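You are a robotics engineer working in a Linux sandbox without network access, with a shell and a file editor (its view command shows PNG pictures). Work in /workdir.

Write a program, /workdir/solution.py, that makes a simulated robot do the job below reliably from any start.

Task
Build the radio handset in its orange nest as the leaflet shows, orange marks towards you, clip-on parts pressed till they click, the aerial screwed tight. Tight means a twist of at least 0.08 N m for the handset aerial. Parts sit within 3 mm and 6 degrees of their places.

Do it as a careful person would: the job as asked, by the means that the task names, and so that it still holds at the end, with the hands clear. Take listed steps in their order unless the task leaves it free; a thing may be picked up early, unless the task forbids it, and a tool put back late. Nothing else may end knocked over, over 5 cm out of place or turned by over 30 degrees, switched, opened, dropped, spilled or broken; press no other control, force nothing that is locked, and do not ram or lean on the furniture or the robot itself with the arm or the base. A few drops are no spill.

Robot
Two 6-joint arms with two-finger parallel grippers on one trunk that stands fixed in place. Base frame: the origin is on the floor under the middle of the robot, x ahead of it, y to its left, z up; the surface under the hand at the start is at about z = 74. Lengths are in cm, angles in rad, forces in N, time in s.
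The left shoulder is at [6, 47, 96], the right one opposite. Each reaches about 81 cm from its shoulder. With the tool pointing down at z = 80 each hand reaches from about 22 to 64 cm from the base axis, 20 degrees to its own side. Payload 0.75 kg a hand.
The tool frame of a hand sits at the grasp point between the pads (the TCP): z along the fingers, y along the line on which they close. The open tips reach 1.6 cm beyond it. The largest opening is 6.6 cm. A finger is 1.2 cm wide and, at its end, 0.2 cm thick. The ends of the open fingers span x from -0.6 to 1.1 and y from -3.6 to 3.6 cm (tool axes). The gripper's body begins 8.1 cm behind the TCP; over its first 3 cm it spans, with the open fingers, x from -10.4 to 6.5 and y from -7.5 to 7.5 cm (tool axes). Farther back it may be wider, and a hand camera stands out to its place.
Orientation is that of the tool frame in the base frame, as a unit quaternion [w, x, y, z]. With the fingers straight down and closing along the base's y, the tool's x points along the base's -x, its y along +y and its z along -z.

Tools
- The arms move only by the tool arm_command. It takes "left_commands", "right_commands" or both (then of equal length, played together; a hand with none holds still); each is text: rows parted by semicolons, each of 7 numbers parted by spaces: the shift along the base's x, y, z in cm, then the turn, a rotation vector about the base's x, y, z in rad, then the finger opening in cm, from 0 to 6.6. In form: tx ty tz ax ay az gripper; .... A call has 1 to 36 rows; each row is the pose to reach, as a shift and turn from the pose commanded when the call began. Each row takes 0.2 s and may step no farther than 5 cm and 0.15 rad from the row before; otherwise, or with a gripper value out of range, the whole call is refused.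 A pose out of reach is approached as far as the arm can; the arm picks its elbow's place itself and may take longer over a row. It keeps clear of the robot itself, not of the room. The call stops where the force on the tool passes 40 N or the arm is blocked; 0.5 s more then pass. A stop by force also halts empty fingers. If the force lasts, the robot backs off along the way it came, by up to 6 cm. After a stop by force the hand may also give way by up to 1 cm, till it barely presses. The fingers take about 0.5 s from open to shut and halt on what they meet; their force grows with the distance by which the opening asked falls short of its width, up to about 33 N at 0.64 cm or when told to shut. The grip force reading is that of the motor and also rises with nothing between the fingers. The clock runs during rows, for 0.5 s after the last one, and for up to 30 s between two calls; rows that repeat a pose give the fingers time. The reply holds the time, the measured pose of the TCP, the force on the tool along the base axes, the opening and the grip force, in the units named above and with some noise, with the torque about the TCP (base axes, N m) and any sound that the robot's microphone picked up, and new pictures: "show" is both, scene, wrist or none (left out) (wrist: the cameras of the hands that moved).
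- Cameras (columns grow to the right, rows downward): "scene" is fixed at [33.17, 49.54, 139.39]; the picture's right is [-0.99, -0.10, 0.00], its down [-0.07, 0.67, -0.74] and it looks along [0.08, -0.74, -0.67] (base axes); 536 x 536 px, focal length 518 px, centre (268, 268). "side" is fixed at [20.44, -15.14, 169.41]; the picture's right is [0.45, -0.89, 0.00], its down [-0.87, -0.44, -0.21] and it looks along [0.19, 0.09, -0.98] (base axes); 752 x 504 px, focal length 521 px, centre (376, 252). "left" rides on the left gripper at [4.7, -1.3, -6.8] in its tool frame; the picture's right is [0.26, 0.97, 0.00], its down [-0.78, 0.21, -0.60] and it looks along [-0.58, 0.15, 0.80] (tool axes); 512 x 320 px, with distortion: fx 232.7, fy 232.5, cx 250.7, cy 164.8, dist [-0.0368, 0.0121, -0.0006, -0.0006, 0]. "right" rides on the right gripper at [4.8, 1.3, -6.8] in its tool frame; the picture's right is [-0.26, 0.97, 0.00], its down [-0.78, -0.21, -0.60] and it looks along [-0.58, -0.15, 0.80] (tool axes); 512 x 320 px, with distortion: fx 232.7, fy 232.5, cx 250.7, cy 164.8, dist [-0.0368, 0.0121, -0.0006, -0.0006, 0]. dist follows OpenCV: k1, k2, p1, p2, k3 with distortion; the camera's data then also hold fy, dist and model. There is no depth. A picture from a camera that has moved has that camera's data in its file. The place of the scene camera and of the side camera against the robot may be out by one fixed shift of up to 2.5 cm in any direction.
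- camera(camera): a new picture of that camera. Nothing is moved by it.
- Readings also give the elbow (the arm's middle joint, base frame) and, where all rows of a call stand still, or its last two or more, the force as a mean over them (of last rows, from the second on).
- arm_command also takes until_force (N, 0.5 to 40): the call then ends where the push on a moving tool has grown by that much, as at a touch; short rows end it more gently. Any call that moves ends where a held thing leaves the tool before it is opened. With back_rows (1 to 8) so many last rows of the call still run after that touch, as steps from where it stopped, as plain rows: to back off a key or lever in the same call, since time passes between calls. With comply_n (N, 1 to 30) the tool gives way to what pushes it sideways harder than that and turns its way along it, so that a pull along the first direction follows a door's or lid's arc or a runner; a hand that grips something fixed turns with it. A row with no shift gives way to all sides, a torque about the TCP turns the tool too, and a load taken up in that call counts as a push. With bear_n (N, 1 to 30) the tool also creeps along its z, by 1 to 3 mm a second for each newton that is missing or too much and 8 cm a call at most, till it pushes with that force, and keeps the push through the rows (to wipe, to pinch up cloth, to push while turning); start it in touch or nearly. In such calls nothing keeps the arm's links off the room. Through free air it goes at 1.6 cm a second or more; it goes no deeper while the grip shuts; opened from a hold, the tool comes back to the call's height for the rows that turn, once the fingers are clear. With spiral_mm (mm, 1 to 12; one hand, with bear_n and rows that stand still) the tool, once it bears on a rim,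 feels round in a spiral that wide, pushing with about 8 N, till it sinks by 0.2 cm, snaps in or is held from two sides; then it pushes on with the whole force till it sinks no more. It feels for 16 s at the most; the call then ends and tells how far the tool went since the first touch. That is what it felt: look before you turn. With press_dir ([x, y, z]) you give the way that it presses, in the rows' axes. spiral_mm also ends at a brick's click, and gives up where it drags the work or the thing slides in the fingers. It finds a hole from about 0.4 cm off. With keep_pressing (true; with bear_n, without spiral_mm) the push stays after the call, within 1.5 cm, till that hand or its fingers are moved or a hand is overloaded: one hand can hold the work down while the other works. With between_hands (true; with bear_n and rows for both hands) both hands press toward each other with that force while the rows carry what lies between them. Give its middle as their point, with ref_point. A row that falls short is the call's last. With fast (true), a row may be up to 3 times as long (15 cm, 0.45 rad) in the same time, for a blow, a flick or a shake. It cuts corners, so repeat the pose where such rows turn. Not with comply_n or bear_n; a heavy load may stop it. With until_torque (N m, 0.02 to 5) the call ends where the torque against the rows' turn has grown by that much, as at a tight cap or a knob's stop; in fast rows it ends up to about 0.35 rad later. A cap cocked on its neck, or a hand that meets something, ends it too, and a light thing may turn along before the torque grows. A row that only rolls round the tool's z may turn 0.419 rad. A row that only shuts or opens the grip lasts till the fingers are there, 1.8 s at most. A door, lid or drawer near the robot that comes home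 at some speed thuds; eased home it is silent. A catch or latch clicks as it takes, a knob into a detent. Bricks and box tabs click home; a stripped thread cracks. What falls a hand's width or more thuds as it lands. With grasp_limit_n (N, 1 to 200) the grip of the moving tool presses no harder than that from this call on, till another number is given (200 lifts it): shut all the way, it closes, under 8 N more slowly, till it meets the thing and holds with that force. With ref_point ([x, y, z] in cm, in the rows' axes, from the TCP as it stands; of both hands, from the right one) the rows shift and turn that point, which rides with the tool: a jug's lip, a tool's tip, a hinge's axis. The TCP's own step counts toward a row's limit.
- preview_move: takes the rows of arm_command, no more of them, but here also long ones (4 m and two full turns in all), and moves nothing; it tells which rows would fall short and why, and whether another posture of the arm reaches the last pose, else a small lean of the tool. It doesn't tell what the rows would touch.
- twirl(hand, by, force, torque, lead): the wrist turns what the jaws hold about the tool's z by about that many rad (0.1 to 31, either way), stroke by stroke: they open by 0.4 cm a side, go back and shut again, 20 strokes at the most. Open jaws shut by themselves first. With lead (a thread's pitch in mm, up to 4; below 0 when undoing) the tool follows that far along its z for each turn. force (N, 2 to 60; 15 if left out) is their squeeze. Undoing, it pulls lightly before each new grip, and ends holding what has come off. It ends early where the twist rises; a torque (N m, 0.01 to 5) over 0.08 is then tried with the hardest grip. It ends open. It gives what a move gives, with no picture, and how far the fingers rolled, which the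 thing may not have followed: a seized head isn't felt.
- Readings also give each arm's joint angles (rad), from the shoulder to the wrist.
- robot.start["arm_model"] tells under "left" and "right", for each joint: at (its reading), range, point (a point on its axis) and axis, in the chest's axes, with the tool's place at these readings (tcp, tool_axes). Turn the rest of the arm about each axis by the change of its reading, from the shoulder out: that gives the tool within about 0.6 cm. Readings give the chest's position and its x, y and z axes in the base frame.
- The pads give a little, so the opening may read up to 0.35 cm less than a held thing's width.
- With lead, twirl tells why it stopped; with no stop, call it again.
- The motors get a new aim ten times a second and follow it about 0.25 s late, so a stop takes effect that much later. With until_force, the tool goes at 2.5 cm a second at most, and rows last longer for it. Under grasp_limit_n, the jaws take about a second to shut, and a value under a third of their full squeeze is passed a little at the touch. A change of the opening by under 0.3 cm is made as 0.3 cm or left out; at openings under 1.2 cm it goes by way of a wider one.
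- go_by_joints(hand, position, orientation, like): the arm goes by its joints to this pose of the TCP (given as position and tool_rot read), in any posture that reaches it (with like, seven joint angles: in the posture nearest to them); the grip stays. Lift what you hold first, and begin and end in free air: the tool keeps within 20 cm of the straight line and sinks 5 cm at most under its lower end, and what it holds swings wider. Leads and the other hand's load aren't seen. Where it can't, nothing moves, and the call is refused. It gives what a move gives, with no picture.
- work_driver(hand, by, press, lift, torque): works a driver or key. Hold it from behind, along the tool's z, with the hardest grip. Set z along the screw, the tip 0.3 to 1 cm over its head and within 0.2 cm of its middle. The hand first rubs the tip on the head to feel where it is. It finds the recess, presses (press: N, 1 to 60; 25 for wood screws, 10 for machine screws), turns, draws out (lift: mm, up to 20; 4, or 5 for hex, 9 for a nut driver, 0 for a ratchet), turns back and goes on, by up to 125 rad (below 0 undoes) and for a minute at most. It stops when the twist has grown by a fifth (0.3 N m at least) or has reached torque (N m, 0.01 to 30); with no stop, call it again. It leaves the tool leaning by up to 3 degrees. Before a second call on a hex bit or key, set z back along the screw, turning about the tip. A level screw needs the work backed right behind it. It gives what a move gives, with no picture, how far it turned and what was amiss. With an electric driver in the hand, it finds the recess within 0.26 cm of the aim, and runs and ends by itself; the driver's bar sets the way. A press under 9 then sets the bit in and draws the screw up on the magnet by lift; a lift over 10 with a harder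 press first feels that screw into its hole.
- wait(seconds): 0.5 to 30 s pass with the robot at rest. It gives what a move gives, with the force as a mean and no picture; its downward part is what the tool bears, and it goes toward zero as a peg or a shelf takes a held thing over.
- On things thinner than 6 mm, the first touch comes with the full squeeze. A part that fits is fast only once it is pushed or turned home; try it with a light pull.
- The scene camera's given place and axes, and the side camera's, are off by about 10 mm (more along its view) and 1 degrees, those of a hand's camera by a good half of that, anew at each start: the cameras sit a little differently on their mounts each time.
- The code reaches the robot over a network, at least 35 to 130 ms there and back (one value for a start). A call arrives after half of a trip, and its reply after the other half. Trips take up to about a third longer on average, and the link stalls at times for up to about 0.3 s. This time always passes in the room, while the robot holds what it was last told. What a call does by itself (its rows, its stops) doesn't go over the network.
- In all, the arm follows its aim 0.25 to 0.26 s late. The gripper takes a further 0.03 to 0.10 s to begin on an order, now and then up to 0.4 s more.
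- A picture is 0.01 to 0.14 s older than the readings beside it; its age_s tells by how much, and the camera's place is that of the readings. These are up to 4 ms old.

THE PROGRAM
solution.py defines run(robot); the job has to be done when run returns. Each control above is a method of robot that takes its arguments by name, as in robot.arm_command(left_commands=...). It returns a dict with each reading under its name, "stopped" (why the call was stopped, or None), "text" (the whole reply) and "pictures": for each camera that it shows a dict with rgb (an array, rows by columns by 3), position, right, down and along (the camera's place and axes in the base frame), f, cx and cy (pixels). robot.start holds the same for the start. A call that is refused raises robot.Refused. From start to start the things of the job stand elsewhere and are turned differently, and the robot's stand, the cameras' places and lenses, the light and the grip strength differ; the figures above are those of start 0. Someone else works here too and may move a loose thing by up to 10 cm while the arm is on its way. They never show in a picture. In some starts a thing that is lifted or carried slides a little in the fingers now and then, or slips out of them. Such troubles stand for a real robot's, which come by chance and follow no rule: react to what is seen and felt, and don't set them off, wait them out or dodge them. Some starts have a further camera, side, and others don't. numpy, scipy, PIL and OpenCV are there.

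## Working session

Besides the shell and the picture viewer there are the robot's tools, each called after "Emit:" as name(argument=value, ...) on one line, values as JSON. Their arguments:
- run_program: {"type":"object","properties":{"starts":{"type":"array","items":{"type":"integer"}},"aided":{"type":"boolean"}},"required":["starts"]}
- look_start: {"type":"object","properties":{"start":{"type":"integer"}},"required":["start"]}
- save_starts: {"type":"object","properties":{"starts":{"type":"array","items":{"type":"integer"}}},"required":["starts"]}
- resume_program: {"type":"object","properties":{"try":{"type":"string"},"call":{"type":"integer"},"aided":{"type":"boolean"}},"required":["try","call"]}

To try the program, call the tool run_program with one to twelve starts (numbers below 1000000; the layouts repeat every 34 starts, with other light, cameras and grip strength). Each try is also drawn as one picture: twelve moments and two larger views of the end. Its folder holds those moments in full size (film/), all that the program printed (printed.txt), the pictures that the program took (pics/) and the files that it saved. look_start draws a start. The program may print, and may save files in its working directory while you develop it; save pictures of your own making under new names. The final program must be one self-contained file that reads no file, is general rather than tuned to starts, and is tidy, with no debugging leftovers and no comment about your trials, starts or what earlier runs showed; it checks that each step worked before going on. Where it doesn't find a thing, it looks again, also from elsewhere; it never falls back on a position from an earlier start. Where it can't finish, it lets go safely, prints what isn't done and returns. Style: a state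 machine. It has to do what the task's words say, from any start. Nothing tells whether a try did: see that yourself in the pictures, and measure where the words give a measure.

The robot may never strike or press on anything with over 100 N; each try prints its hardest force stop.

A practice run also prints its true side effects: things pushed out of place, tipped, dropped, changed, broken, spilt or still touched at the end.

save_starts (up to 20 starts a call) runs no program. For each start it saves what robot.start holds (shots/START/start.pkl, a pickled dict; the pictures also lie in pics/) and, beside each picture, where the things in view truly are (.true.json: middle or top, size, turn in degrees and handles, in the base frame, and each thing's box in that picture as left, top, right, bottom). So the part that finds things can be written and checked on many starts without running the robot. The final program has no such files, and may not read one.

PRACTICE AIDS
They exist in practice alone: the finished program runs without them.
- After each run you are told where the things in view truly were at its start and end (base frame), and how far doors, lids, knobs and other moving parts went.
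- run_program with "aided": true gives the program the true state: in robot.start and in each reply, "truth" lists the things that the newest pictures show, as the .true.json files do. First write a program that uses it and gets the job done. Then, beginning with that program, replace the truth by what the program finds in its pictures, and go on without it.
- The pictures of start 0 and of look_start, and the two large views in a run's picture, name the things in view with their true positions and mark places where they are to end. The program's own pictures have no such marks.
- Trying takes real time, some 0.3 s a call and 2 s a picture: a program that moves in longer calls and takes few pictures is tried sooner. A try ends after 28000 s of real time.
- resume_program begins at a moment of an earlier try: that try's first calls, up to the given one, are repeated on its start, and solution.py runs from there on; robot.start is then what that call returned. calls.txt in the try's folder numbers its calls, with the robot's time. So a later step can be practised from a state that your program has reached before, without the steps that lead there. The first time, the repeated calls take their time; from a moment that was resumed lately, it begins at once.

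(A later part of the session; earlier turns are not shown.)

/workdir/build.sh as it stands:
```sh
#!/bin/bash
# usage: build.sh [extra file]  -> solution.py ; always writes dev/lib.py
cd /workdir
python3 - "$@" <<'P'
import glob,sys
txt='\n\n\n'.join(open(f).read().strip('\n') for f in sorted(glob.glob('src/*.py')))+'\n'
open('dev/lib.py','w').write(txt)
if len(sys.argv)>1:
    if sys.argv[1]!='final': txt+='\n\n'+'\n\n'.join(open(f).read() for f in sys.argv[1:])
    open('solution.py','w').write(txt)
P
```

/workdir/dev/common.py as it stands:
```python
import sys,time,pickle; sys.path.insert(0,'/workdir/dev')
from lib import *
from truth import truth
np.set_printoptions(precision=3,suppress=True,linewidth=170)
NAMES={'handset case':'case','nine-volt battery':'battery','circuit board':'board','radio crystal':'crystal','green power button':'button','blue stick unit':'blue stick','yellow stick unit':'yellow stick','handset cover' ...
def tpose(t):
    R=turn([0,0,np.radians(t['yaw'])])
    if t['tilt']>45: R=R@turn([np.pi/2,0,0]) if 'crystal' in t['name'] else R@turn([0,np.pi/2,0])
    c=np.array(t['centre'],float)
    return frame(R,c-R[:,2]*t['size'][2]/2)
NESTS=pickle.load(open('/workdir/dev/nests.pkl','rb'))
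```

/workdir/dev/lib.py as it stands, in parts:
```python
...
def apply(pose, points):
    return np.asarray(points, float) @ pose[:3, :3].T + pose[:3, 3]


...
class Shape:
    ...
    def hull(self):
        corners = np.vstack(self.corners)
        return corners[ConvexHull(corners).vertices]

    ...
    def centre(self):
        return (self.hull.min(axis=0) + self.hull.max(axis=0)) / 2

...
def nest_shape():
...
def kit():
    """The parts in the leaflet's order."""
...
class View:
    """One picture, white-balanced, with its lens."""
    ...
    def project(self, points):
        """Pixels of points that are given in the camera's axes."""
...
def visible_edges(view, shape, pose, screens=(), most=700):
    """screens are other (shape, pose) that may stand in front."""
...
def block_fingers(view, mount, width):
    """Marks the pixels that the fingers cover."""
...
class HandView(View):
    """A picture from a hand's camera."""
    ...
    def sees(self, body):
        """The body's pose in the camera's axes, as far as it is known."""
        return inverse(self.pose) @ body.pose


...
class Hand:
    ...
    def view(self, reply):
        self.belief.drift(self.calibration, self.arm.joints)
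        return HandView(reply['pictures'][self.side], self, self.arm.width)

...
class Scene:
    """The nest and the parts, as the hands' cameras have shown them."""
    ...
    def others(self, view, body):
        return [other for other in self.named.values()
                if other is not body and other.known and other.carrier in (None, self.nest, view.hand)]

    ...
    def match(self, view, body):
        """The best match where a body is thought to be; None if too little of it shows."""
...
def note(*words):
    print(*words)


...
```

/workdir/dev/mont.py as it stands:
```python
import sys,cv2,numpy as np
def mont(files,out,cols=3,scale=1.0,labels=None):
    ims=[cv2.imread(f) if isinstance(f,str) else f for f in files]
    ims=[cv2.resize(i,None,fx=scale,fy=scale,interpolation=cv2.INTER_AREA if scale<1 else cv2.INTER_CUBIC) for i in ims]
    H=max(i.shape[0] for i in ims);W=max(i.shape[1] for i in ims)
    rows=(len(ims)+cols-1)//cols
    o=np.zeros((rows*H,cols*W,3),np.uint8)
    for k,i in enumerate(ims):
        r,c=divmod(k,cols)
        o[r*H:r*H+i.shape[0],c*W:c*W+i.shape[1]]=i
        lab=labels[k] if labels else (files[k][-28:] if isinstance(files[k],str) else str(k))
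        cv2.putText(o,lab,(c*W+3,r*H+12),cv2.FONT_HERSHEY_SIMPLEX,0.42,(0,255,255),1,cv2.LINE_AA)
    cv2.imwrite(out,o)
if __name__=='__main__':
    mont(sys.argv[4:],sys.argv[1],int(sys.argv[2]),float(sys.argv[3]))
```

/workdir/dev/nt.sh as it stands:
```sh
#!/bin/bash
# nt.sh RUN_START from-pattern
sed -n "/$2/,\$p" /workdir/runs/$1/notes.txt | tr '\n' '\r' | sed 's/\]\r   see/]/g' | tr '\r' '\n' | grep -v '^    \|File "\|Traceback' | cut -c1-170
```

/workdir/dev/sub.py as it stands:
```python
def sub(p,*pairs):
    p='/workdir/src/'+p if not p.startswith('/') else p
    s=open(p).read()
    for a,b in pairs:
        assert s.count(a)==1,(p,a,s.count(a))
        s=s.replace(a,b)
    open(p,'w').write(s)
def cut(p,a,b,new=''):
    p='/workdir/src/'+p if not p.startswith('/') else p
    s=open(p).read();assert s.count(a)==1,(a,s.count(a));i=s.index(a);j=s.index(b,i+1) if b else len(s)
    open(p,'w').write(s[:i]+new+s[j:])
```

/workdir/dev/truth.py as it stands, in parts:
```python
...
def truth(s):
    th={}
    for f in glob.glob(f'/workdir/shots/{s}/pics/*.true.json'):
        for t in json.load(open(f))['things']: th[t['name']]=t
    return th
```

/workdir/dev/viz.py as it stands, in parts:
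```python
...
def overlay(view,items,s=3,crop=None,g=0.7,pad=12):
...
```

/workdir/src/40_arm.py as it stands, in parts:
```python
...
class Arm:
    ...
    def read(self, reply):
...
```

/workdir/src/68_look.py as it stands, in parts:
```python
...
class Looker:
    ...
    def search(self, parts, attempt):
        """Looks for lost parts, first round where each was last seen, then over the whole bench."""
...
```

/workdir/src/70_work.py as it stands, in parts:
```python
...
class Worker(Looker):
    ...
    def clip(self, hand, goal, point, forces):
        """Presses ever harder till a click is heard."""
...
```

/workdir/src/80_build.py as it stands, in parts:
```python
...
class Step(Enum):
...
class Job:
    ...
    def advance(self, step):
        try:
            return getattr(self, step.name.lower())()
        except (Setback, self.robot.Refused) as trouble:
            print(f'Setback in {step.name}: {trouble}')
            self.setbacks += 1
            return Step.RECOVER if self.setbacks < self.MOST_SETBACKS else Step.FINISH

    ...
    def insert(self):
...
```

```bash
cd /workdir/dev; cat > harness.py <<'E'
import sys,os; sys.path.insert(0,'/workdir/dev')
from common import *
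import lib,traceback,builtins
def _note(*w):
    with open('notes.txt','a') as f: print(*w,file=f)
lib.note=note=_note
lib.print=lambda *w:(_note('>>',*w),builtins.print(*w) if 'fitted.' not in w[0] else None)
class Tap:
    def __init__(s,robot,n=0,start=None): s._r=robot;s.n=n;s.start=start or robot.start;s.Refused=robot.Refused;s.truth={};s.t=0;s.grab(robot.start)
    def grab(s,r):
        s.t=r.get('t',s.t)
        for t in r.get('truth') or []:
            if t['name'] in NAMES: s.truth[NAMES[t['name']]]=t
    def __getattr__(s,k):
        f=getattr(s._r,k)
        def g(**a):
            try: r=f(**a)
            except s.Refused as e: s.n+=1;note('   REFUSED',e);raise
            s.n+=1;s.grab(r)
            with open('replies.txt','a') as f_: print('#',s.n,k,{x:y for x,y in a.items() if 'commands' not in x},'\n'+'\n'.join(l for l in r['text'].split('\n') if not l.startswith(('chest','truth')))[:1500],file=f_)
            if r.get('stopped'): note('   STOP',r['stopped'][:90])
            if r.get('heard'): note('   HEARD',r['heard'])
            return r
        return g
SHAPES={'nest':nest_shape(),**{p.name:p.shape for p in kit()}}
def save(job,step,tag):
    ids={id(b.shape):b.name for b in job.scene.named.values()};ids[id(job.robot)]='robot'
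    class P(pickle.Pickler):
        def persistent_id(s,o): return ids.get(id(o))
    with open(f'ck_{tag}.pkl','wb') as f: P(f).dump((job,step.name,job.robot.truth))
def load(path,robot):
    class U(pickle.Unpickler):
        def persistent_load(s,k): return robot if k=='robot' else SHAPES[k]
    job,step,tr=U(open(path,'rb')).load();robot.truth={**tr,**robot.truth};return job,Step[step]
TAP=[None]
_take=Scene.take_in
def take_in(self,view,only=None):
    pri={b.name:view.sees(b) for b in self.others(view,None)}
    m=_take(self,view,only)
    if TAP[0]:
        pickle.dump(dict(joints=view.joints,side=view.hand.side,mount=view.hand.calibration.mount,width=view.width,cam=view.pose,prior=pri,post={b.name:view.sees(b) for b in self.others(view,None)},merits={b.name:x for b,x in m.items()},held=view.hand.load and view.hand.load.name,meta=view.meta),open('v%03d.pkl'%view.call,'wb'))
        note('   [v%03d]'%view.call)
    return m
Scene.take_in=take_in
_init=HandView.__init__
def init(self,picture,hand,width): _init(self,picture,hand,width);self.meta={k:v for k,v in picture.items() if k!='rgb'};self.call=TAP[0].n if TAP[0] else 0
HandView.__init__=init
def versus(job):
    out=[]
    for p in job.scene.parts:
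        t=job.robot.truth.get(p.name)
        if t and p.known: out.append('%s %s'%(p.name,(p.middle-t['centre']).round(1)))
        else: out.append(p.name+' ?')
    note('   vs truth',' '.join(out))
def play(robot,run=None,call=0,until=None,step=None):
    if run:
        src=f'/workdir/runs/{run}';robot=Tap(robot,call,pickle.load(open(src+'/start.pkl','rb')));job,at=load(f'{src}/ck_{call}.pkl',robot)
    else:
        robot=Tap(robot);job,at=Job(robot),Step.SURVEY
    step=Step[step] if step else at
    pickle.dump(robot.start,open('start.pkl','wb'));TAP[0]=robot
    while step is not Step.DONE:
        if step.name!='CHOOSE': note('==',step.name,job.part.name if job.part else '','call',robot.n,'t',round(robot.t),'cpu',round(time.process_time()))
        if step.name not in('PLAN','VERIFY'): save(job,step,robot.n)
        if until and until(job,step): break
        before=step
        try: step=job.advance(step)
        except Exception: note(traceback.format_exc());builtins.print('CRASH',traceback.format_exc()[-200:]);return
        if before.name=='SURVEY': versus(job)
        if before.name=='VERIFY' and (t:=robot.truth.get(job.part.name)): note('   truth',t['centre'],t['yaw'],t['tilt'])
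E
cat > show.py <<'E'
from common import *
import viz,glob
from PIL import Image
from mont import mont
def loadv(run,k):
    d=pickle.load(open(f'/workdir/runs/{run}/v{k:03d}.pkl','rb'))
    f=glob.glob(f'/workdir/runs/{run}/pics/{k:03d}_{d["side"]}.png')[0]
    v=View({**d['meta'],'rgb':np.array(Image.open(f).convert('RGB'))});block_fingers(v,d['mount'],d['width']);return d,v
SH={'nest':nest_shape(),**{p.name:p.shape for p in kit()}}
def draw(d,v,s=2,key='post',crop=None):
    it=[(SH[n],P,[(SH[m],Q) for m,Q in d[key].items() if m!=n and apply(Q,SH[m].hull)[:,2].min()>.5]) for n,P in d[key].items() if d['merits'].get(n) is not None]
    return viz.overlay(v,it,s,crop)
if __name__=='__main__':
    a=sys.argv[1:];raw='raw' in a;zoom='zoom' in a;ks=[int(x) for x in a[1:] if x.isdigit()];ims=[]
    for k in ks:
        d,v=loadv(a[0],k);s=3 if zoom else 1.5 if len(ks)<=4 else 1
        crop=(150,50,360,230) if zoom else None
        im=viz.overlay(v,[],s,crop) if raw else draw(d,v,s,'prior' if 'prior' in a else 'post',crop=crop);ims.append(im)
    mont(ims,'/workdir/tmp/a.png',2 if len(ks)<=4 else 3,labels=[str(k) for k in ks])
E
cd ..; ./build.sh; cat > solution.py <<'E'
import sys; sys.path.insert(0,'/workdir/dev')
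from harness import *
def run(robot): play(robot)
E
cd dev; OPENBLAS_NUM_THREADS=1 python3 - <<'E'
from harness import *
class FR:
    Refused=ValueError
    def __init__(s,k): s.start=pickle.load(open(f'/workdir/shots/{k}/start.pkl','rb'))
os.chdir('/workdir/tmp')
r=Tap(FR(0));j=Job(r);t=time.time();save(j,Step.SURVEY,0);print(time.time()-t,os.path.getsize('ck_0.pkl'));j,s=load('ck_0.pkl',r);print(s,j.robot is r)
E
cat ../tmp/ps_*.txt
```

```text
0.011898994445800781 3016014
Step.SURVEY True
0 n=14 35s cry11 but7 yelsti6
2 n=19 52s cry7 cov7 aer>!7
4 n=15 29s cry7 cov>!8 aer6 blucap8
6 n=15 32s cry7 yelsti6 cov>!9
1 n=15 35s yelcap*1 boa6 cry7 blusti6 cov>!8
3 n=9 23s cry7 blusti8 yelsti6 FAIL:cover
5 n=14 29s cry14 but6 yelsti7 cov>!9 aer7 blucap6
7 n=14 28s cry7 yelsti9
9 n=15 32s boa8 cry7 cov>!9
```

```bash
cd /workdir/dev; python3 - <<'E'
from sub import *
sub('/workdir/dev/harness.py',("ids[id(job.robot)]='robot'","ids[id(job.robot)]='robot';ids.update({id(h.arm.reply):'reply' for h in job.worker.hands.values()})"),
("return robot if k=='robot' else SHAPES[k]","return robot if k=='robot' else robot._r.start if k=='reply' else SHAPES[k]"))
E
```

```text
(no output)
```

Emit:
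run_program(starts=[1,7,13,0], aided=true)

```text
start 1: the program ran to its end; ended at 829 s after 391 calls; force stops 8, the hardest at 44 N; side effects: none; picture: runs/032_start1/film.png
truly, at the start (base frame, cm): handset case middle [34.2, 0.8, 74.8], turned -108.0 degrees; nine-volt battery middle [45.4, -33.3, 74.8], turned -144.0 degrees; circuit board middle [45.5, 15.8, 74.8], turned -108.0 degrees; radio crystal middle [38.5, -17.0, 74.4], turned 138.0 degrees; green power button middle [36.5, -12.7, 74.6], turned 180.0 degrees; blue stick unit middle [30.4, -29.2, 75.3], turned -85.0 degrees; yellow stick unit middle [37.0, -29.4, 75.3], turned -155.0 degrees; handset cover middle [58.0, -9.1, 76.0], turned -88.0 degrees; handset aerial middle [51.0, -24.9, 78.5], turned -107.0 degrees; red lamp lens middle [57.2, 3.9, 74.7], turned -132.0 degrees; blue thumb cap middle [56.2, -20.5, 74.7], turned 14.0 degrees; yellow thumb cap middle [52.5, -11.4, 74.7], turned -165.0 degrees; new white gear middle [40.2, 30.5, 75.1], turned -90.0 degrees; green gear middle [47.2, 40.9, 76.2], turned -90.0 degrees; handset leaflet middle [76.8, -6.6, 87.3], turned -98.0 degrees
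truly, at the end (base frame, cm): handset case middle [46.6, -8.0, 75.4], turned -90.0 degrees; nine-volt battery middle [46.6, -8.2, 75.8], turned -90.0 degrees; circuit board middle [46.6, -8.0, 76.6], turned -90.0 degrees; radio crystal middle [47.8, -8.1, 77.7], turned -90.0 degrees; green power button middle [36.5, -12.7, 74.6], turned 180.0 degrees; blue stick unit middle [30.4, -29.2, 75.3], turned -85.0 degrees; yellow stick unit middle [37.0, -29.4, 75.3], turned -155.0 degrees; handset cover middle [58.0, -9.1, 76.0], turned -88.0 degrees; handset aerial middle [51.0, -24.9, 78.5], turned -107.0 degrees; red lamp lens middle [57.2, 3.9, 74.7], turned -132.0 degrees; blue thumb cap middle [56.2, -20.5, 74.7], turned 14.0 degrees; yellow thumb cap middle [38.7, -6.4, 74.7], turned -105.0 degrees; red thumb nut middle [47.2, 47.0, 80.3], turned -90.0 degrees; clear bridge middle [47.2, 47.0, 79.1], turned -90.0 degrees; blue gear middle [47.2, 47.0, 76.8], turned -90.0 degrees; orange gear middle [47.2, 44.2, 75.9], turned -90.0 degrees
Setback in VERIFY: the battery is not home
Setback in VERIFY: the battery is not home
Setback in PRESS: the right arm was stopped: stopped in row 3 (right hand): the force on the tool passed its limit at 44 N (the readings are from after the stop); the commanded pose is now the measured one
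Setback in VERIFY: the crystal is not home
Setback in PRESS: the right arm was stopped: stopped in row 3 (right hand): the force on the tool passed its limit at 40 N (the readings are from after the stop); the commanded pose is now the measured one
Setback in PRESS: the right arm was stopped: stopped in row 3 (right hand): the force on the tool passed its limit at 41 N (the readings are from after the stop); the commanded pose is now the measured one
Setback in VERIFY: the crystal is not home
Setback in PRESS: the right arm was stopped: stopped in row 3 (right hand): the force on the tool passed its limit at 40 N (the readings are from after the stop); the commanded pose is now the measured one
Setback in PRESS: the right arm was stopped: stopped in row 3 (right hand): the force on the tool passed its limit at 41 N (the readings are from after the stop); the commanded pose is now the measured one
Setback in PRESS: the right arm was stopped: stopped in row 3 (right hand): the force on the tool passed its limit at 40 N (the readings are from after the stop); the commanded pose is now the measured one
Setback in PRESS: the right arm was stopped: stopped in row 3 (right hand): the force on the tool passed its limit at 40 N (the readings are from after the stop); the commanded pose is now the measured one
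Setback in PRESS: the right arm was stopped: stopped in row 3 (right hand): the force on the tool passed its limit at 40 N (the readings are from after the stop); the commanded pose is now the measured one
Not fitted: crystal, button, blue stick, yellow stick, cover, aerial, lens, blue cap, yellow cap.

start 7: the program ran to its end; ended at 829 s after 221 calls; force stops 2, the hardest at 40 N; side effects: none; picture: runs/032_start7/film.png
truly, at the start (base frame, cm): handset case middle [30.2, -7.8, 74.8], turned -95.0 degrees; nine-volt battery middle [35.1, 9.1, 74.8], turned -168.0 degrees; circuit board middle [44.1, 21.8, 74.8], turned -4.0 degrees; radio crystal middle [39.8, -24.6, 74.4], turned 77.0 degrees; green power button middle [28.2, 26.7, 74.6], turned 130.0 degrees; blue stick unit middle [52.5, -25.7, 75.3], turned -69.0 degrees; yellow stick unit middle [44.9, 8.1, 75.3], turned 21.0 degrees; handset cover middle [52.1, 4.0, 76.0], turned -90.0 degrees; handset aerial middle [51.3, -12.9, 78.5], turned -69.0 degrees; red lamp lens middle [33.6, 23.8, 74.7], turned -162.0 degrees; blue thumb cap middle [47.8, -22.1, 74.7], turned -172.0 degrees; yellow thumb cap middle [33.5, 3.0, 74.7], turned 159.0 degrees; new white gear middle [35.2, 35.5, 75.1], turned -90.0 degrees; green gear middle [42.2, 45.9, 76.2], turned -90.0 degrees; red thumb nut middle [42.2, 52.0, 80.3], turned -90.0 degrees; orange gear middle [42.2, 49.2, 75.9], turned -90.0 degrees
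truly, at the end (base frame, cm): handset case middle [41.6, -3.0, 75.4], turned -90.0 degrees; nine-volt battery middle [41.6, -3.1, 75.8], turned -90.0 degrees; circuit board middle [41.6, -3.0, 76.6], turned -90.0 degrees; radio crystal middle [42.8, -1.2, 77.9], turned -107.0 degrees; green power button middle [28.2, 26.7, 74.6], turned 130.0 degrees; blue stick unit middle [52.5, -25.7, 75.3], turned -69.0 degrees; yellow stick unit middle [44.9, 8.1, 75.3], turned 26.0 degrees; handset cover middle [52.1, 4.0, 76.0], turned -90.0 degrees; handset aerial middle [51.3, -12.9, 78.5], turned -69.0 degrees; red lamp lens middle [33.6, 23.8, 74.7], turned -162.0 degrees; blue thumb cap middle [47.8, -22.1, 74.7], turned -172.0 degrees; yellow thumb cap middle [33.5, 3.0, 74.7], turned 159.0 degrees; red thumb nut middle [42.2, 52.0, 80.3], turned -90.0 degrees; clear bridge middle [42.2, 52.0, 79.1], turned -90.0 degrees; green gear middle [42.2, 45.9, 76.2], turned -90.0 degrees; new white gear middle [35.2, 35.5, 75.1], turned -90.0 degrees
Setback in PRESS: the right arm was stopped: stopped in row 3 (right hand): the force on the tool passed its limit at 40 N (the readings are from after the stop); the commanded pose is now the measured one
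Setback in PRESS: the right arm was stopped: stopped in row 3 (right hand): the force on the tool passed its limit at 40 N (the readings are from after the stop); the commanded pose is now the measured one
Setback in VERIFY: the crystal is not home
The crystal is not where it was thought to be.
Not fitted: crystal, button, blue stick, yellow stick, cover, aerial, lens, blue cap, yellow cap.

start 13: the program ran to its end; ended at 804 s after 155 calls; force stops 0; side effects: none; picture: runs/032_start13/film.png
truly, at the start (base frame, cm): handset case middle [27.0, 13.2, 74.8], turned -82.0 degrees; nine-volt battery middle [38.4, -31.9, 74.8], turned 44.0 degrees; circuit board middle [40.7, 15.8, 74.8], turned 177.0 degrees; radio crystal middle [49.8, -27.6, 74.4], turned 80.0 degrees; green power button middle [25.1, -1.0, 74.6], turned 159.0 degrees; blue stick unit middle [54.9, -18.0, 75.3], turned 4.0 degrees; yellow stick unit middle [32.8, -12.0, 75.3], turned 107.0 degrees; handset cover middle [34.1, -22.6, 76.0], turned -164.0 degrees; handset aerial middle [49.8, -22.9, 78.5], turned -53.0 degrees; red lamp lens middle [30.2, 0.4, 74.7], turned 38.0 degrees; blue thumb cap middle [23.8, -21.2, 74.7], turned 166.0 degrees; yellow thumb cap middle [31.3, -30.4, 74.7], turned -65.0 degrees; new white gear middle [35.2, 30.5, 75.1], turned -90.0 degrees; handset leaflet middle [72.6, -3.8, 87.3], turned -100.0 degrees; green gear middle [42.2, 40.9, 76.2], turned -90.0 degrees; orange gear middle [42.2, 44.2, 75.9], turned -90.0 degrees
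truly, at the end (base frame, cm): handset case middle [41.7, -7.9, 75.4], turned -90.0 degrees; nine-volt battery middle [41.7, -8.1, 75.8], turned -90.0 degrees; circuit board middle [41.7, -7.9, 76.6], turned -90.0 degrees; radio crystal middle [49.8, -27.6, 74.4], turned 80.0 degrees; green power button middle [25.1, -1.0, 74.6], turned 159.0 degrees; blue stick unit middle [54.9, -18.0, 75.3], turned 4.0 degrees; yellow stick unit middle [32.8, -12.0, 75.3], turned 107.0 degrees; handset cover middle [34.1, -22.6, 76.0], turned -164.0 degrees; handset aerial middle [49.8, -22.9, 78.5], turned -53.0 degrees; red lamp lens middle [30.2, 0.4, 74.7], turned 38.0 degrees; blue thumb cap middle [23.8, -21.2, 74.7], turned 166.0 degrees; yellow thumb cap middle [31.3, -30.4, 74.7], turned -65.0 degrees; red thumb nut middle [42.2, 47.0, 80.3], turned -90.0 degrees; clear bridge middle [42.2, 47.0, 79.1], turned -90.0 degrees; blue gear middle [42.2, 47.0, 76.8], turned -90.0 degrees; green gear middle [42.2, 40.9, 76.2], turned -90.0 degrees
Setback in PICK: the case is not where it was
The crystal is not where it was thought to be.
Not fitted: crystal, button, blue stick, yellow stick, cover, aerial, lens, blue cap, yellow cap.

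start 0: the program ran to its end; ended at 820 s after 195 calls; force stops 0; side effects: none; picture: runs/032_start0/film.png
truly, at the start (base frame, cm): handset case middle [30.7, 0.3, 74.8], turned 110.0 degrees; nine-volt battery middle [33.4, -27.4, 74.8], turned -62.0 degrees; circuit board middle [47.2, 9.4, 74.8], turned -2.0 degrees; radio crystal middle [36.9, -21.5, 74.4], turned -35.0 degrees; green power button middle [49.6, -1.3, 74.6], turned 178.0 degrees; blue stick unit middle [40.7, -6.4, 75.3], turned 171.0 degrees; yellow stick unit middle [32.5, -19.4, 75.3], turned 66.0 degrees; handset cover middle [48.4, -31.8, 76.0], turned -82.0 degrees; handset aerial middle [55.6, -26.6, 78.5], turned -104.0 degrees; red lamp lens middle [32.8, -9.7, 74.7], turned 89.0 degrees; blue thumb cap middle [40.2, -26.5, 74.7], turned 28.0 degrees; yellow thumb cap middle [39.3, -16.6, 74.7], turned -17.0 degrees; new white gear middle [40.2, 25.5, 75.1], turned -90.0 degrees; green gear middle [47.2, 35.9, 76.2], turned -90.0 degrees
truly, at the end (base frame, cm): handset case middle [46.7, -13.1, 75.4], turned -90.0 degrees; nine-volt battery middle [46.7, -13.2, 75.8], turned -90.0 degrees; circuit board middle [46.7, -13.1, 76.6], turned -90.0 degrees; radio crystal middle [47.8, -13.1, 77.7], turned 89.0 degrees; green power button middle [48.1, -11.0, 78.3], turned 121.0 degrees; blue stick unit middle [40.7, -6.4, 75.3], turned 171.0 degrees; yellow stick unit middle [32.5, -19.4, 75.3], turned 66.0 degrees; handset cover middle [48.4, -31.8, 76.0], turned -82.0 degrees; handset aerial middle [55.6, -26.6, 78.5], turned -104.0 degrees; red lamp lens middle [32.8, -9.7, 74.7], turned 89.0 degrees; blue thumb cap middle [40.2, -26.5, 74.7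], turned 28.0 degrees; yellow thumb cap middle [39.3, -16.6, 74.7], turned -17.0 degrees; red thumb nut middle [47.2, 42.0, 80.3], turned -90.0 degrees; clear bridge middle [47.2, 42.0, 79.1], turned -90.0 degrees; blue gear middle [47.2, 42.0, 76.8], turned -90.0 degrees; gearbox case middle [47.2, 42.0, 77.6], turned -90.0 degrees
Setback in PRESS: there is no room to press on the button
Setback in PICK: the fingers did not close on the button
Setback in PICK: the button is not where it was
The button is not where it was thought to be.
The button is not where it was thought to be.
Not fitted: button, blue stick, yellow stick, cover, aerial, lens, blue cap, yellow cap.
```

```bash
cd /workdir; cat tmp/ps_*.txt; dev/nt.sh 032_start1 SURVEY | head -150
```

```text
0 n=14 35s cry11 but7 yelsti6
2 n=19 52s cry7 cov7 aer>!7
4 n=15 29s cry7 cov>!8 aer6 blucap8
6 n=15 32s cry7 yelsti6 cov>!9
8 n=18 47s len*3 blucap*1 cry7 cov>!8 aer6
10 n=3 29s blucap*6 FAIL:battery
12 n=14 41s cry11 blusti7
14 n=13 26s cry7 but7 blusti6 cov>!8
16 n=16 197s blucap*1 cry12 aer*0 yelsti7 cov7
18 n=12 28s cry8 but7 blusti8
20 n=16 72s but*9 cry7 yelsti6 aer6
22 n=18 87s cry7 blusti>6 cov>!10
24 n=14 55s cry7
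26 n=15 57s cry9 blusti7 cov>!10
28 n=14 28s yelcap*8 cry8 but7 blusti7 cov9
30 n=17 57s cry9 aer6 blucap8
32 n=14 33s cry7 blusti7
1 n=15 35s yelcap*1 boa6 cry7 blusti6 cov>!8
3 n=9 23s cry7 blusti8 yelsti6 FAIL:cover
5 n=14 29s cry14 but6 yelsti7 cov>!9 aer7 blucap6
7 n=14 28s cry7 yelsti9
9 n=15 32s boa8 cry7 cov>!9
11 n=12 19s cry7 but6 yelsti6 cov7
13 n=15 43s cry7
15 n=15 42s cry8 blusti7
17 n=14 36s cry7
19 n=9 125s cry7 FAIL:yellow stick
21 n=12 67s cry7 FAIL:blue cap
23 n=16 70s cov*!14 cry12 yelsti8 aer6
25 n=16 64s cry7 but7
27 n=16 50s cov*!15 cry9 aer7 blucap6
29 n=17 92s cry9 cov*1 but>11 but6 yelsti7
31 n=14 37s cry8 but6 blusti6
33 n=16 56s cry8 yelsti>7
== SURVEY  call 0 t 0 cpu 3
   [v006] nest:0.71 | [-0.    0.   -0.    0.04  0.03  0.22]
   [v007] nest:0.68 | [-0.    0.   -0.    0.04  0.23  0.04]
   [v009] nest:0.73 | [ 0.   -0.   -0.    0.14 -0.28 -0.03]
   [v011] nest:0.76 | [ 0.   -0.   -0.01 -0.29 -0.1   0.19]
   [v012] nest:0.72 | [-0.   -0.    0.   -0.08  0.17  0.  ]
   [v013]  | 
   [v014]  | 
   [v015] nest:0.78 | 
   [v016]  | 
   [v017] nest:0.61 | 
   [v019]  | 
   [v020]  | 
   [v021]  | 
   find cover 0.83 0.32 [58.1 -9.  76.7]
   find case 0.69 0.43 [34.3  0.9 75.1]
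   find board 0.56 0.38 [45.3 15.9 75.1]
   find battery 0.69 0.05 [ 45.6 -33.2  75. ]
   find blue stick 0.66 0.52 [ 30.5 -29.   75.3]
   find yellow stick 0.45 0.35 [ 37.  -29.3  75.6]
   find aerial 0.86 0.62 [ 51.2 -24.7  78.8]
   find blue cap 0.85 0.29 [ 56.4 -20.5  75. ]
   find yellow cap 0.74 0.21 [ 52.8 -11.   75.2]
   find button 0.75 0.04 [ 36.8 -12.4  74.8]
   find lens 0.81 0.38 [57.4  4.3 75.2]
   find crystal 0.56 0.08 [ 38.8 -16.9  74.9]
   vs truth case [0.1 0.1 0.5] battery [0.2 0.1 0.6] board [-0.2  0.1  0.5] crystal [0.3 0.1 0.6] button [0.3 0.3 0.6] blue stick [0.1 0.2 0.6] yellow stick [-0.   0.1  0
== LOCATE case call 21 t 92 cpu 57
   [v022] case:0.79 nest:0.74 cover:0.75 yellow stick:0.75 button:0.88 blue stick:0.86 battery:1.00 | [-0.    0.   -0.01 -0.17 -0.12 -0.02]
   inspect case 0.79 0.72 0.33 [-0.01  0.   -0.   -0.23 -0.33 -0.05]
== PLAN case call 22 t 126 cpu 60
   plan yellow cap [('right', 1.5, 8), ('right', 1.8, -15)]
== LOCATE yellow cap call 22 t 126 cpu 75
   [v024] nest:0.75 cover:0.77 blue cap:0.96 yellow cap:0.87 crystal:0.66 | [ 0.   -0.   -0.   -0.16 -0.13 -0.01]
   inspect yellow cap 0.87 0.88 0.88 [ 0.    0.   -0.   -0.33 -0.28 -0.14]
== PLAN case call 24 t 155 cpu 77
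   plan yellow cap [('right', 1.4, 8), ('right', 1.8, -15)]
== PICK yellow cap call 24 t 155 cpu 81
   [v025] nest:0.65 cover:0.90 button:0.79 blue cap:0.97 yellow cap:0.75 | [-0.    0.   -0.    0.02 -0.03 -0.01]
   miss [ 0.05  0.13 -0.08]
   width 1.71 of 1.8 miss [ 0.09  0.08 -0.27] 33.4
   [v029] cover:0.91 nest:0.59 button:0.80 blue cap:0.98 case:0.40 yellow cap:0.46 | [-0.    0.01  0.   -0.04  0.    0.02]
== LAY yellow cap call 29 t 168 cpu 83
   [v031] case:0.70 button:0.89 nest:0.90 yellow cap:0.89 battery:0.33 | [-0.   -0.01 -0.   -0.03 -0.01 -0.06]
   miss [-0.12  0.   -0.04]
   [v035] case:0.72 button:0.91 nest:0.76 yellow cap:0.91 blue stick:0.92 crystal:0.79 | [-0.   -0.   -0.    0.   -0.02 -0.02]
== PLAN case call 35 t 185 cpu 86
   plan case [('right', 0.8, -7)]
== PICK case call 35 t 185 cpu 88
   [v036] board:0.77 case:0.81 nest:0.70 yellow cap:0.88 cover:0.96 | [-0.   -0.    0.    0.01  0.02  0.02]
   miss [0.07 0.02 0.13]
   width 5.67 of 5.8 miss [0.19 0.22 0.14] 32.9
   [v040] board:0.76 case:0.74 nest:0.62 yellow cap:0.98 | [ 0.    0.    0.   -0.28  0.01  0.02]
== INSERT case call 40 t 202 cpu 92
   vantage [-0.  -3.   0.2]
   [v041] nest:0.90 board:0.72 case:0.72 cover:0.81 button:0.55 | [-0.    0.    0.    0.   -0.    0.01]
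   [v042] board:0.72 case:0.73 nest:0.97 cover:0.84 yellow cap:0.91 | [ 0.  0. -0.  0. -0. -0.]
   peck [0. 0.] [-0.05 -0.02  0.29] [-0.05 -0.03  0.08] [1.3 0.1 7.1] False 5.67
== RELEASE case call 44 t 213 cpu 95
   [v047] board:0.75 nest:0.82 case:0.74 cover:0.83 yellow cap:0.92 | [ 0.01  0.   -0.    0.02 -0.06  0.07]
   seated off [ 0.01  0.   -0.    0.02 -0.06  0.07]
== VERIFY case call 47 t 217 cpu 96
>> The case is fitted.
   truth [46.6, -8.0, 75.4] -90.0 0
== LOCATE battery call 47 t 217 cpu 96
   [v048] nest:0.82 aerial:0.87 case:0.60 battery:0.80 cover:0.86 yellow stick:0.77 blue cap:0.93 blue stick:0.76 | [ 0.    0.    0.01 -0.03 -0.14  0.03]
   inspect battery 0.8 0.81 0.04 [ 0.02  0.01  0.   -0.07 -0.12  0.01]
   [v049] battery:0.87 aerial:0.72 | [-0.   -0.    0.   -0.   -0.01 -0.  ]
   inspect battery 0.87 0.85 0.07 [-0.02 -0.01  0.01 -0.08 -0.17 -0.05]
== PLAN battery call 49 t 228 cpu 100
   plan battery [('right', 0.6, 7)]
== PICK battery call 49 t 228 cpu 102
   [v050] battery:0.88 | [-0.   -0.   -0.   -0.   -0.01  0.  ]
   miss [-0.01  0.02 -0.01]
   width 2.49 of 2.6 miss [0.06 0.08 0.  ] 33.5
   [v054] battery:0.67 | [-0.   -0.04 -0.01  0.04  0.   -0.25]
== INSERT battery call 54 t 241 cpu 103
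   vantage [0.  0.  0.1]
   [v055] case:0.81 nest:0.97 cover:0.90 yellow cap:0.91 battery:0.63 | [-0.   -0.02 -0.   -0.02  0.    0.1 ]
   peck [0. 0.] [-0.03 -0.29 -0.01] [ 0.04 -0.25 -0.07] [7.2 5.8 8.8] False 2.49
== RELEASE battery call 57 t 250 cpu 105
   [v060] case:0.76 nest:0.84 cover:0.90 battery:0.82 yellow cap:0.95 aerial:0.97 | [-0.01 -0.02  0.01  0.22  0.    0.17]
   seated off [-0.01 -0.02  0.01  0.23 -0.    0.18]
== VERIFY battery call 60 t 253 cpu 106
   [v061] nest:0.80 case:0.74 cover:0.91 aerial:0.93 battery:0.81 yellow cap:0.90 blue cap:0.86 | [ 0.    0.01  0.    0.01 -0.01 -0.01]
   [v062] cover:0.84 nest:0.77 board:0.81 case:0.73 battery:0.74 | [-0.   -0.    0.    0.04 -0.01 -0.08]
>> Setback in VERIFY: the battery is not home
   truth [46.6, -8.3, 75.8] -89.0 0
== RECOVER battery call 62 t 262 cpu 109
== LOCATE battery call 62 t 262 cpu 109
   [v063] cover:0.84 case:0.75 nest:0.78 board:0.79 battery:0.77 | [ 0.   -0.   -0.    0.01  0.01 -0.03]
   inspect battery 0.77 0.8 0.03 [ 0.02  0.01  0.   -0.    0.06 -0.15]
   [v064] nest:0.80 case:0.77 cover:0.88 aerial:0.92 battery:0.84 yellow cap:0.89 blue cap:0.81 | [ 0.  0. -0. -0.  0.  0.]
   inspect battery 0.84 0.82 0.05 [ 0.01  0.01 -0.   -0.02  0.01  0.02]
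== PLAN battery call 64 t 270 cpu 113
   plan battery [('right', 0.5, 7)]
== PICK battery call 64 t 270 cpu 113
   [v065] case:0.76 nest:0.86 cover:0.89 battery:0.81 yellow cap:0.89 yellow stick:0.91 aerial:0.96 | [-0. -0. -0. -0. -0.  0.]
   miss [ 0.05  0.06 -0.04]
   width 2.49 of 2.6 miss [-0.02  0.14 -0.03] 33.3
   [v069] case:0.76 nest:0.97 cover:0.89 yellow cap:0.94 battery:0.63 | [-0.    0.   -0.01  0.04  0.   -0.12]
== INSERT battery call 69 t 280 cpu 115
   vantage [0.  0.  0.1]
   [v070] case:0.80 nest:0.97 cover:0.89 yellow cap:0.91 battery:0.62 | [-0.   -0.01 -0.    0.02 -0.   -0.07]
   peck [0. 0.] [-0.02  0.21  0.21] [-0.02  0.22  0.17] [-4.3 -4.5  9.3] False 2.49
   peck [0. 0.] [-0.02 -0.36 -0.05] [-0.01 -0.37 -0.13] [-3.  -1.8  8. ] False 2.49
== RELEASE battery call 74 t 290 cpu 117
   [v077] case:0.77 nest:0.97 cover:0.87 battery:0.74 yellow cap:0.93 aerial:0.98 | [ 0.   -0.02  0.01  0.19  0.01  0.27]
   seated off [ 0.   -0.02  0.01  0.19  0.02  0.27]
== VERIFY battery call 77 t 293 cpu 118
   [v078] nest:0.80 case:0.77 cover:0.86 aerial:0.93 battery:0.75 yellow cap:0.88 blue cap:0.84 | [ 0.   -0.   -0.   -0.   -0.01 -0.01]
   [v079] cover:0.83 nest:0.78 case:0.75 board:0.78 battery:0.66 | [-0.02 -0.01 -0.    0.09 -0.05 -0.14]
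>> Setback in VERIFY: the battery is not home
   truth [46.6, -8.3, 75.8] -90.0 0
== RECOVER battery call 79 t 301 cpu 121
== LOCATE battery call 79 t 301 cpu 121
   [v080] cover:0.82 case:0.74 nest:0.77 board:0.77 battery:0.72 | [-0.   -0.   -0.    0.02 -0.   -0.04]
   inspect battery 0.72 0.79 0.04 [ 0.01  0.01 -0.    0.02  0.04 -0.16]
   [v081] nest:0.80 cover:0.86 case:0.71 aerial:0.92 battery:0.79 yellow cap:0.90 blue cap:0.89 | [ 0.  0. -0. -0.  0. -0.]
   inspect battery 0.79 0.8 0.21 [ 0.01  0.02  0.    0.    0.05 -0.12]
== PLAN battery call 81 t 310 cpu 125
   plan battery [('right', 0.5, 7)]
== PICK battery call 81 t 310 cpu 125
   [v082] case:0.76 nest:0.98 cover:0.86 battery:0.82 yellow cap:0.90 yellow stick:0.90 aerial:0.98 | [-0. -0. -0.  0. -0. -0.]
   miss [-0.05 -0.01 -0.17]
   width 2.49 of 2.6 miss [0.08 0.03 0.03] 32.6
   [v088] case:0.79 nest:0.97 cover:0.91 yellow cap:0.94 battery:0.80 | [-0.    0.02 -0.01 -0.09  0.01  0.12]
== INSERT battery call 88 t 322 cpu 128
   vantage [0.  0.  0.1]
   [v089] case:0.80 nest:0.98 cover:0.88 yellow cap:0.95 battery:0.76 | [-0.    0.01 -0.   -0.01 -0.    0.01]
   peck [0. 0.] [-0.01 -0.    0.17] [-0.04 -0.04  0.11] [2.5 2.5 7.4] False 2.49
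== RELEASE battery call 91 t 328 cpu 130
   [v094] case:0.76 nest:0.84 cover:0.89 battery:0.87 yellow cap:0.92 aerial:0.98 yellow stick:0.95 | [-0.01 -0.02  0.   -0.04 -0.01  0.24]
   seated off [-0.01 -0.02  0.   -0.04 -0.01  0.24]
== VERIFY battery call 94 t 331 cpu 131
>> The battery is fitted.
   truth [46.6, -8.1, 75.8] -90.0 0
== LOCATE board call 94 t 331 cpu 131
   [v095] board:0.82 nest:0.74 cover:0.87 | [-0.   -0.   -0.    0.02  0.01  0.01]
   inspect board 0.82 0.76 0.56 [-0.02 -0.   -0.    0.03 -0.01  0.03]
== PLAN board call 95 t 335 cpu 132
   plan board [('left', 6.4, -30)]
== PICK board call 95 t 335 cpu 134
   [v097] nest:0.83 board:0.71 aerial:0.88 case:0.63 battery:0.79 | [ 0.   -0.   -0.    0.01 -0.    0.  ]
   miss [0.05 0.06 0.03]
   width 4.47 of 4.6 miss [-0.03  0.    0.03] 33.2
   [v103] board:0.69 nest:0.86 case:0.71 battery:0.81 aerial:0.67 | [-0.   -0.   -0.    0.01 -0.    0.04]
== INSERT board call 103 t 356 cpu 136
   vantage [-4.  -0.   0.2]
   [v104] board:0.70 cover:0.81 aerial:0.85 nest:0.16 case:0.60 yellow stick:0.89 yellow cap:0.32 battery:0.24 | [ 0.    0.    0.   -0.03  0.01  0.01]
```

```bash
cd /workdir; cat > dev/nt.sh <<'E'
#!/bin/bash
# nt.sh RUN_START from-pattern [max lines] ; only the present part's share is shown
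python3 - "$@" <<'P'
import sys,re
t=open(f'/workdir/runs/{sys.argv[1]}/notes.txt').read().replace(']\n   see',']');n=int(sys.argv[3]) if len(sys.argv)>3 else 60;on=False;part='';out=[]
for l in t.split('\n'):
    on=on or re.search(sys.argv[2],l)
    m=re.match(r'== (\w+) (.*?) ?call (\d+) t (\d+)',l)
    if m: part=m[2];l=f'\n{m[1]} {m[2]} c{m[3]} t{m[4]}:'
    m=re.match(r'   \[v(\d+)\](.*?)(\|(.*))?$',l)
    if m:
        s=re.search(r'(?<![a-z] )\b'+part+r':([\d.]+)',m[2]) if part else None
        v=[float(x) for x in re.findall(r'-?[\d.]+',m[4] or '')];big=v and (max(map(abs,v[:3]))>.025 or max(map(abs,v[3:]))>.12)
        l=f'v{m[1]}={s[1] if s else "-"}'+(m[4] if big else '')
    l=re.sub(r' +',' ',l).replace('[ ','[').replace(' ]',']').replace('-0. ','0 ').replace('0. ','0 ').replace('0.','.').replace(' False','').replace('(the readings are from after the stop); the commanded pose is now the measured one','')
    if on and not l.startswith((' File','Traceback')): out.append(l if l.startswith('\n') else ('\n ' if re.match(r' ?(peck|stroke|>>|find|back)',l) else ' |')+l.strip()[:150])
print('\n'.join(''.join(out).split('\n')[:n]))
P
E
dev/nt.sh 032_start1 'LOCATE crystal' 42
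```

```text
LOCATE crystal c112 t374: |v114=.46 |inspect crystal .46 .43 .12 [.01 -1.57 0 .93 .26 .55] |v115=.53 |inspect crystal .53 .48 .12 [0 1.55 .01 -.75 -.47 .61] |v115=-
PLAN crystal c115 t392: |plan crystal [('right', 7.5, 45)]
PICK crystal c115 t392: |v116=.65 [0 .06 0 .02 -.02 .22] |miss [-.04 .07 -.] |width 1.26 of 1.3 miss [-.03 -.01 -.09] 32.8 |v121=.70
PLAN crystal c121 t407: |plan crystal [('right', 1.2, 0), ('right', 7.3, 45)]
PICK crystal c121 t407: |v122=.66 [.01 .01 .01 .16 -.06 .01] |miss [0 -.13 .] |width 1.17 of 1.3 miss [.05 -.09 -.2] 32.6 |v126=.60
LAY crystal c126 t424: |v127=.38 |miss [-.13 -.13 -.08] |v131=.49 [0 .06 0 0 0 .11]
PLAN crystal c131 t435: |plan crystal [('right', 7.3, 45)]
PICK crystal c131 t435: |v132=.72 [0 -.04 0 .01 .01 .12] |miss [.01 -.02 -.] |width 1.17 of 1.3 miss [.02 -.05 -.01] 33.0 |v136=.87 [.03 0 0 0 .11 .07]
INSERT crystal c136 t446: |vantage [0 0 .2] |v137=.76
 peck [0 .] [0 .09 .34] [0 -.04 .02] [1.5 1. 7.7] 1.17 |press 16 [.02 -.08 -.02] [2. 2.8 15.7] |press 22 [-.02 -.11 -.05] [-1. -1.7 21.6] |press 28 [-.02 -.13 -.09] [1. -1.5 27.1] |press 33 [0 -.12 -.1] [.5 1.3 34.2]
 peck [0 .04] [-.05 .05 .27] [-.1 -.05 .2] [-.3 -.2 7.9] 1.17 |press 16 [-.08 -.06 .18] [-1. -6. 16.3] |press 22 [0 -.16 -.14] [2.4 -1.9 18.5] |press 28 [.03 -.17 -.15] [-2.7 -6.5 29.1] |press 33 [.04 -.17 -.16] [-.7 -2.3 33.4]
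RELEASE crystal c149 t473: |v152=.75 [0 0 0 .15 .09 .04] |seated off [0 0 0 .15 .09 .04]
PRESS crystal c152 t476: |push .4 8.0 |landed [.1 .05 .17] |press 14 [.07 .04 .13] [.5 .1 12.8] |press 21 [.11 .01 .11] [-1.3 -1.9 2.8] |press 28 [.11 -.01 .09] [-4.3 -6.8 26.1] |press 33 [.13 -.01 .06] [7.9 8.5 35.5] |STOP stopped in row 3 (right hand): the force on the tool passed its limit at 44 N (the reading
 >> Setback in PRESS: the right arm was stopped: stopped in row 3 (right hand): the force on the tool passed its limit at 44 N
RECOVER crystal c159 t487:
PLAN crystal c161 t489: |plan crystal [('right', .8, 7)]
PICK crystal c161 t489: |v163=.64 |miss [.08 -.08 .05] |width .69 of .8 miss [.1 -.02 .04] 32.6 |v167=-
INSERT crystal c167 t505: |vantage [0 0 .2] |v168=-
 peck [0 .] [.01 .01 .35] [.02 .01 .34] [2. 2.8 1.2] .69
 peck [-.04 -.02] [.04 0 .34] [.06 -.08 .25] [2.3 .7 9.] .69 |press 16 [.07 -.09 .22] [1.8 2. 16.2] |press 22 [.03 -.2 -.14] [9. 7.3 18.5] |press 28 [0 -.22 -.22] [-6.2 -6.1 25.6] |press 33 [.02 -.21 -.35] [-1.6 -.3 31.3]
RELEASE crystal c176 t519: |v179=.80 |seated off [0 0 0 .06 .06 .02]
PRESS crystal c179 t523: |push .1 8.0 |landed [-.04 -.07 .02] |press 14 [-.02 -.08 -.02] [.5 .6 13.7] |press 21 [-.01 -.09 -.06] [8. 7. 22.5] |press 28 [.02 -.09 -.08] [7.6 7.2 3.7] |press 33 [.01 -.1 -.09] [-2.8 -2.7 33.7] |press 38 [.01 -.11 -.1] [-.7 .2 38.5]
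VERIFY crystal c187 t534:
 >> Setback in VERIFY: the crystal is not home |truth [47.7, -8.0, 77.7] -9.0 180
RECOVER crystal c187 t534:
LOCATE crystal c188 t535: |v189=.53 |inspect crystal .53 .54 .54 [0 0 -.06 -.1 -.07 .16] |v189=-
PLAN crystal c189 t538: |plan crystal [('right', 1.4, 7)]
PICK crystal c189 t538: |v190=.39 |miss [.05 .05 -.15] |width .69 of .8 miss [.06 .05 -.01] 32.8 |v195=-
INSERT crystal c195 t549: |vantage [0 0 .2] |v196=-
 peck [0 .] [.09 -.05 .3] [-.04 -.12 -.15] [9.7 7.6 7.4] .69 |press 16 [-.04 -.12 -.17] [2.4 2.8 16.2] |press 22 [-.03 -.12 -.2] [2. 1.6 22.] |press 28 [-.02 -.12 -.23] [-1.8 -3.4 27.1] |press 33 [-.01 -.11 -.25] [8.1 6.5 33.1]
RELEASE crystal c202 t561: |v205=.82 |seated off [0 0 0 -.1 .09 -.03]
PRESS crystal c205 t564: |push .2 8.0 |landed [-.19 -.08 .03] |press 14 [-.15 -.06 -.] [3. 2.3 12.1] |press 21 [-.13 -.08 -.04] [4. 4.3 21.5] |press 28 [-.11 -.08 -.07] [1.4 8. 29.6] |press 33 [-.12 -.09 -.06] [-4.6 -4.3 32.5] |STOP stopped in row 3 (right hand): the force on the tool passed its limit at 40 N (the reading
 >> Setback in PRESS: the right arm was stopped: stopped in row 3 (right hand): the force on the tool passed its limit at 40 N
RECOVER crystal c212 t574:
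PLAN crystal c214 t576: |plan crystal [('right', .8, 7)]
PICK crystal c214 t576: |v215=.83 |miss [.04 .02 -.03] |width .69 of .8 miss [-.14 -.04 -.14] 33.2 |v219=-
INSERT crystal c219 t582: |vantage [0 0 .2] |v220=-
 peck [0 .] [.04 .05 .34] [.03 .06 .3] [3.8 3.9 8.2] .69 |press 16 [-.01 .09 -.03] [9.4 9.2 12.1] |press 22 [.02 .09 -.05] [6.6 6.6 21.3] |press 28 [.02 .09 -.06] [-1.8 -1.5 27.3] |press 33 [0 .08 -.1] [.6 1.9 33.]
RELEASE crystal c226 t593: |v229=.80 |seated off [0 0 0 -.07 .05 -.02]
PRESS crystal c229 t597: |push .1 8.0 |landed [0 .01 .] |press 14 [.02 0 -.04] [-1.5 -2.7 11.4] |press 21 [.04 -.03 -.06] [8.7 6.9 21.7] |press 28 [.05 -.03 -.07] [8.9 7.3 29.7] |press 33 [.06 -.04 -.08] [.1 .6 34.9] |STOP stopped in row 3 (right hand): the force on the tool passed its limit at 41 N (the reading
 >> Setback in PRESS: the right arm was stopped: stopped in row 3 (right hand): the force on the tool passed its limit at 41 N
```

```bash
cd /workdir/dev; cat > zoomp.py <<'E'
# zoomp.py part  run:call run:call ...   crops round a part
from show import *
a=sys.argv[1:];name=a[0];ims=[];labs=[];ov='ov' in a
for x in a[1:]:
    if ':' not in x: continue
    run,ks=x.split(':')
    for k in ks.split(','):
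        d,v=loadv(run,int(k));P=d['post'].get(name)
        if P is None: continue
        px=v.project(apply(P,SH[name].hull));c=px.mean(0);r=max(np.ptp(px,axis=0).max()*.85,20)
        M=np.array([[150/r,0,150-c[0]*150/r],[0,150/r,150-c[1]*150/r]])
        im=cv2.warpAffine(np.clip(v.rgb*200,0,255).astype(np.uint8),M,(300,300),flags=cv2.INTER_CUBIC)
        if ov:
            e=visible_edges(v,SH[name],P)
            for p in e.pixels@M[:,:2].T+M[:,2]: cv2.circle(im,tuple(int(q) for q in p),1,(255,0,255),-1)
        t=v.project(apply(P,[[*SH[name].centre[:2],SH[name].hull[:,2].max()+.25]]))@M[:,:2].T+M[:,2];cv2.circle(im,tuple(int(q) for q in t[0]),3,(255,0,0),-1)
        ims.append(im);labs.append(run[-2:]+':'+k)
mont(ims,'/workdir/tmp/a.png',min(5,len(ims)),labels=labs)
E
OPENBLAS_NUM_THREADS=1 python3 zoomp.py crystal 032_start1:114,115,116,121,122,126,131,132,136,137,152,163,179,189,190
```

```text
Traceback (most recent call last):
  File "/workdir/dev/zoomp.py", line 8, in <module>
    d,v=loadv(run,int(k));P=d['post'].get(name)
        ~~~~~^^^^^^^^^^^^
  File "/workdir/dev/show.py", line 7, in loadv
    f=glob.glob(f'/workdir/runs/{run}/pics/{k:03d}_{d["side"]}.png')[0]
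      ~~~~~~~~~~~~~~~~~~~~~~~~~~~~~~~~~~~~~~~~~~~~~~~~~~~~~~~~~~~~~~^^^
IndexError: list index out of range
```

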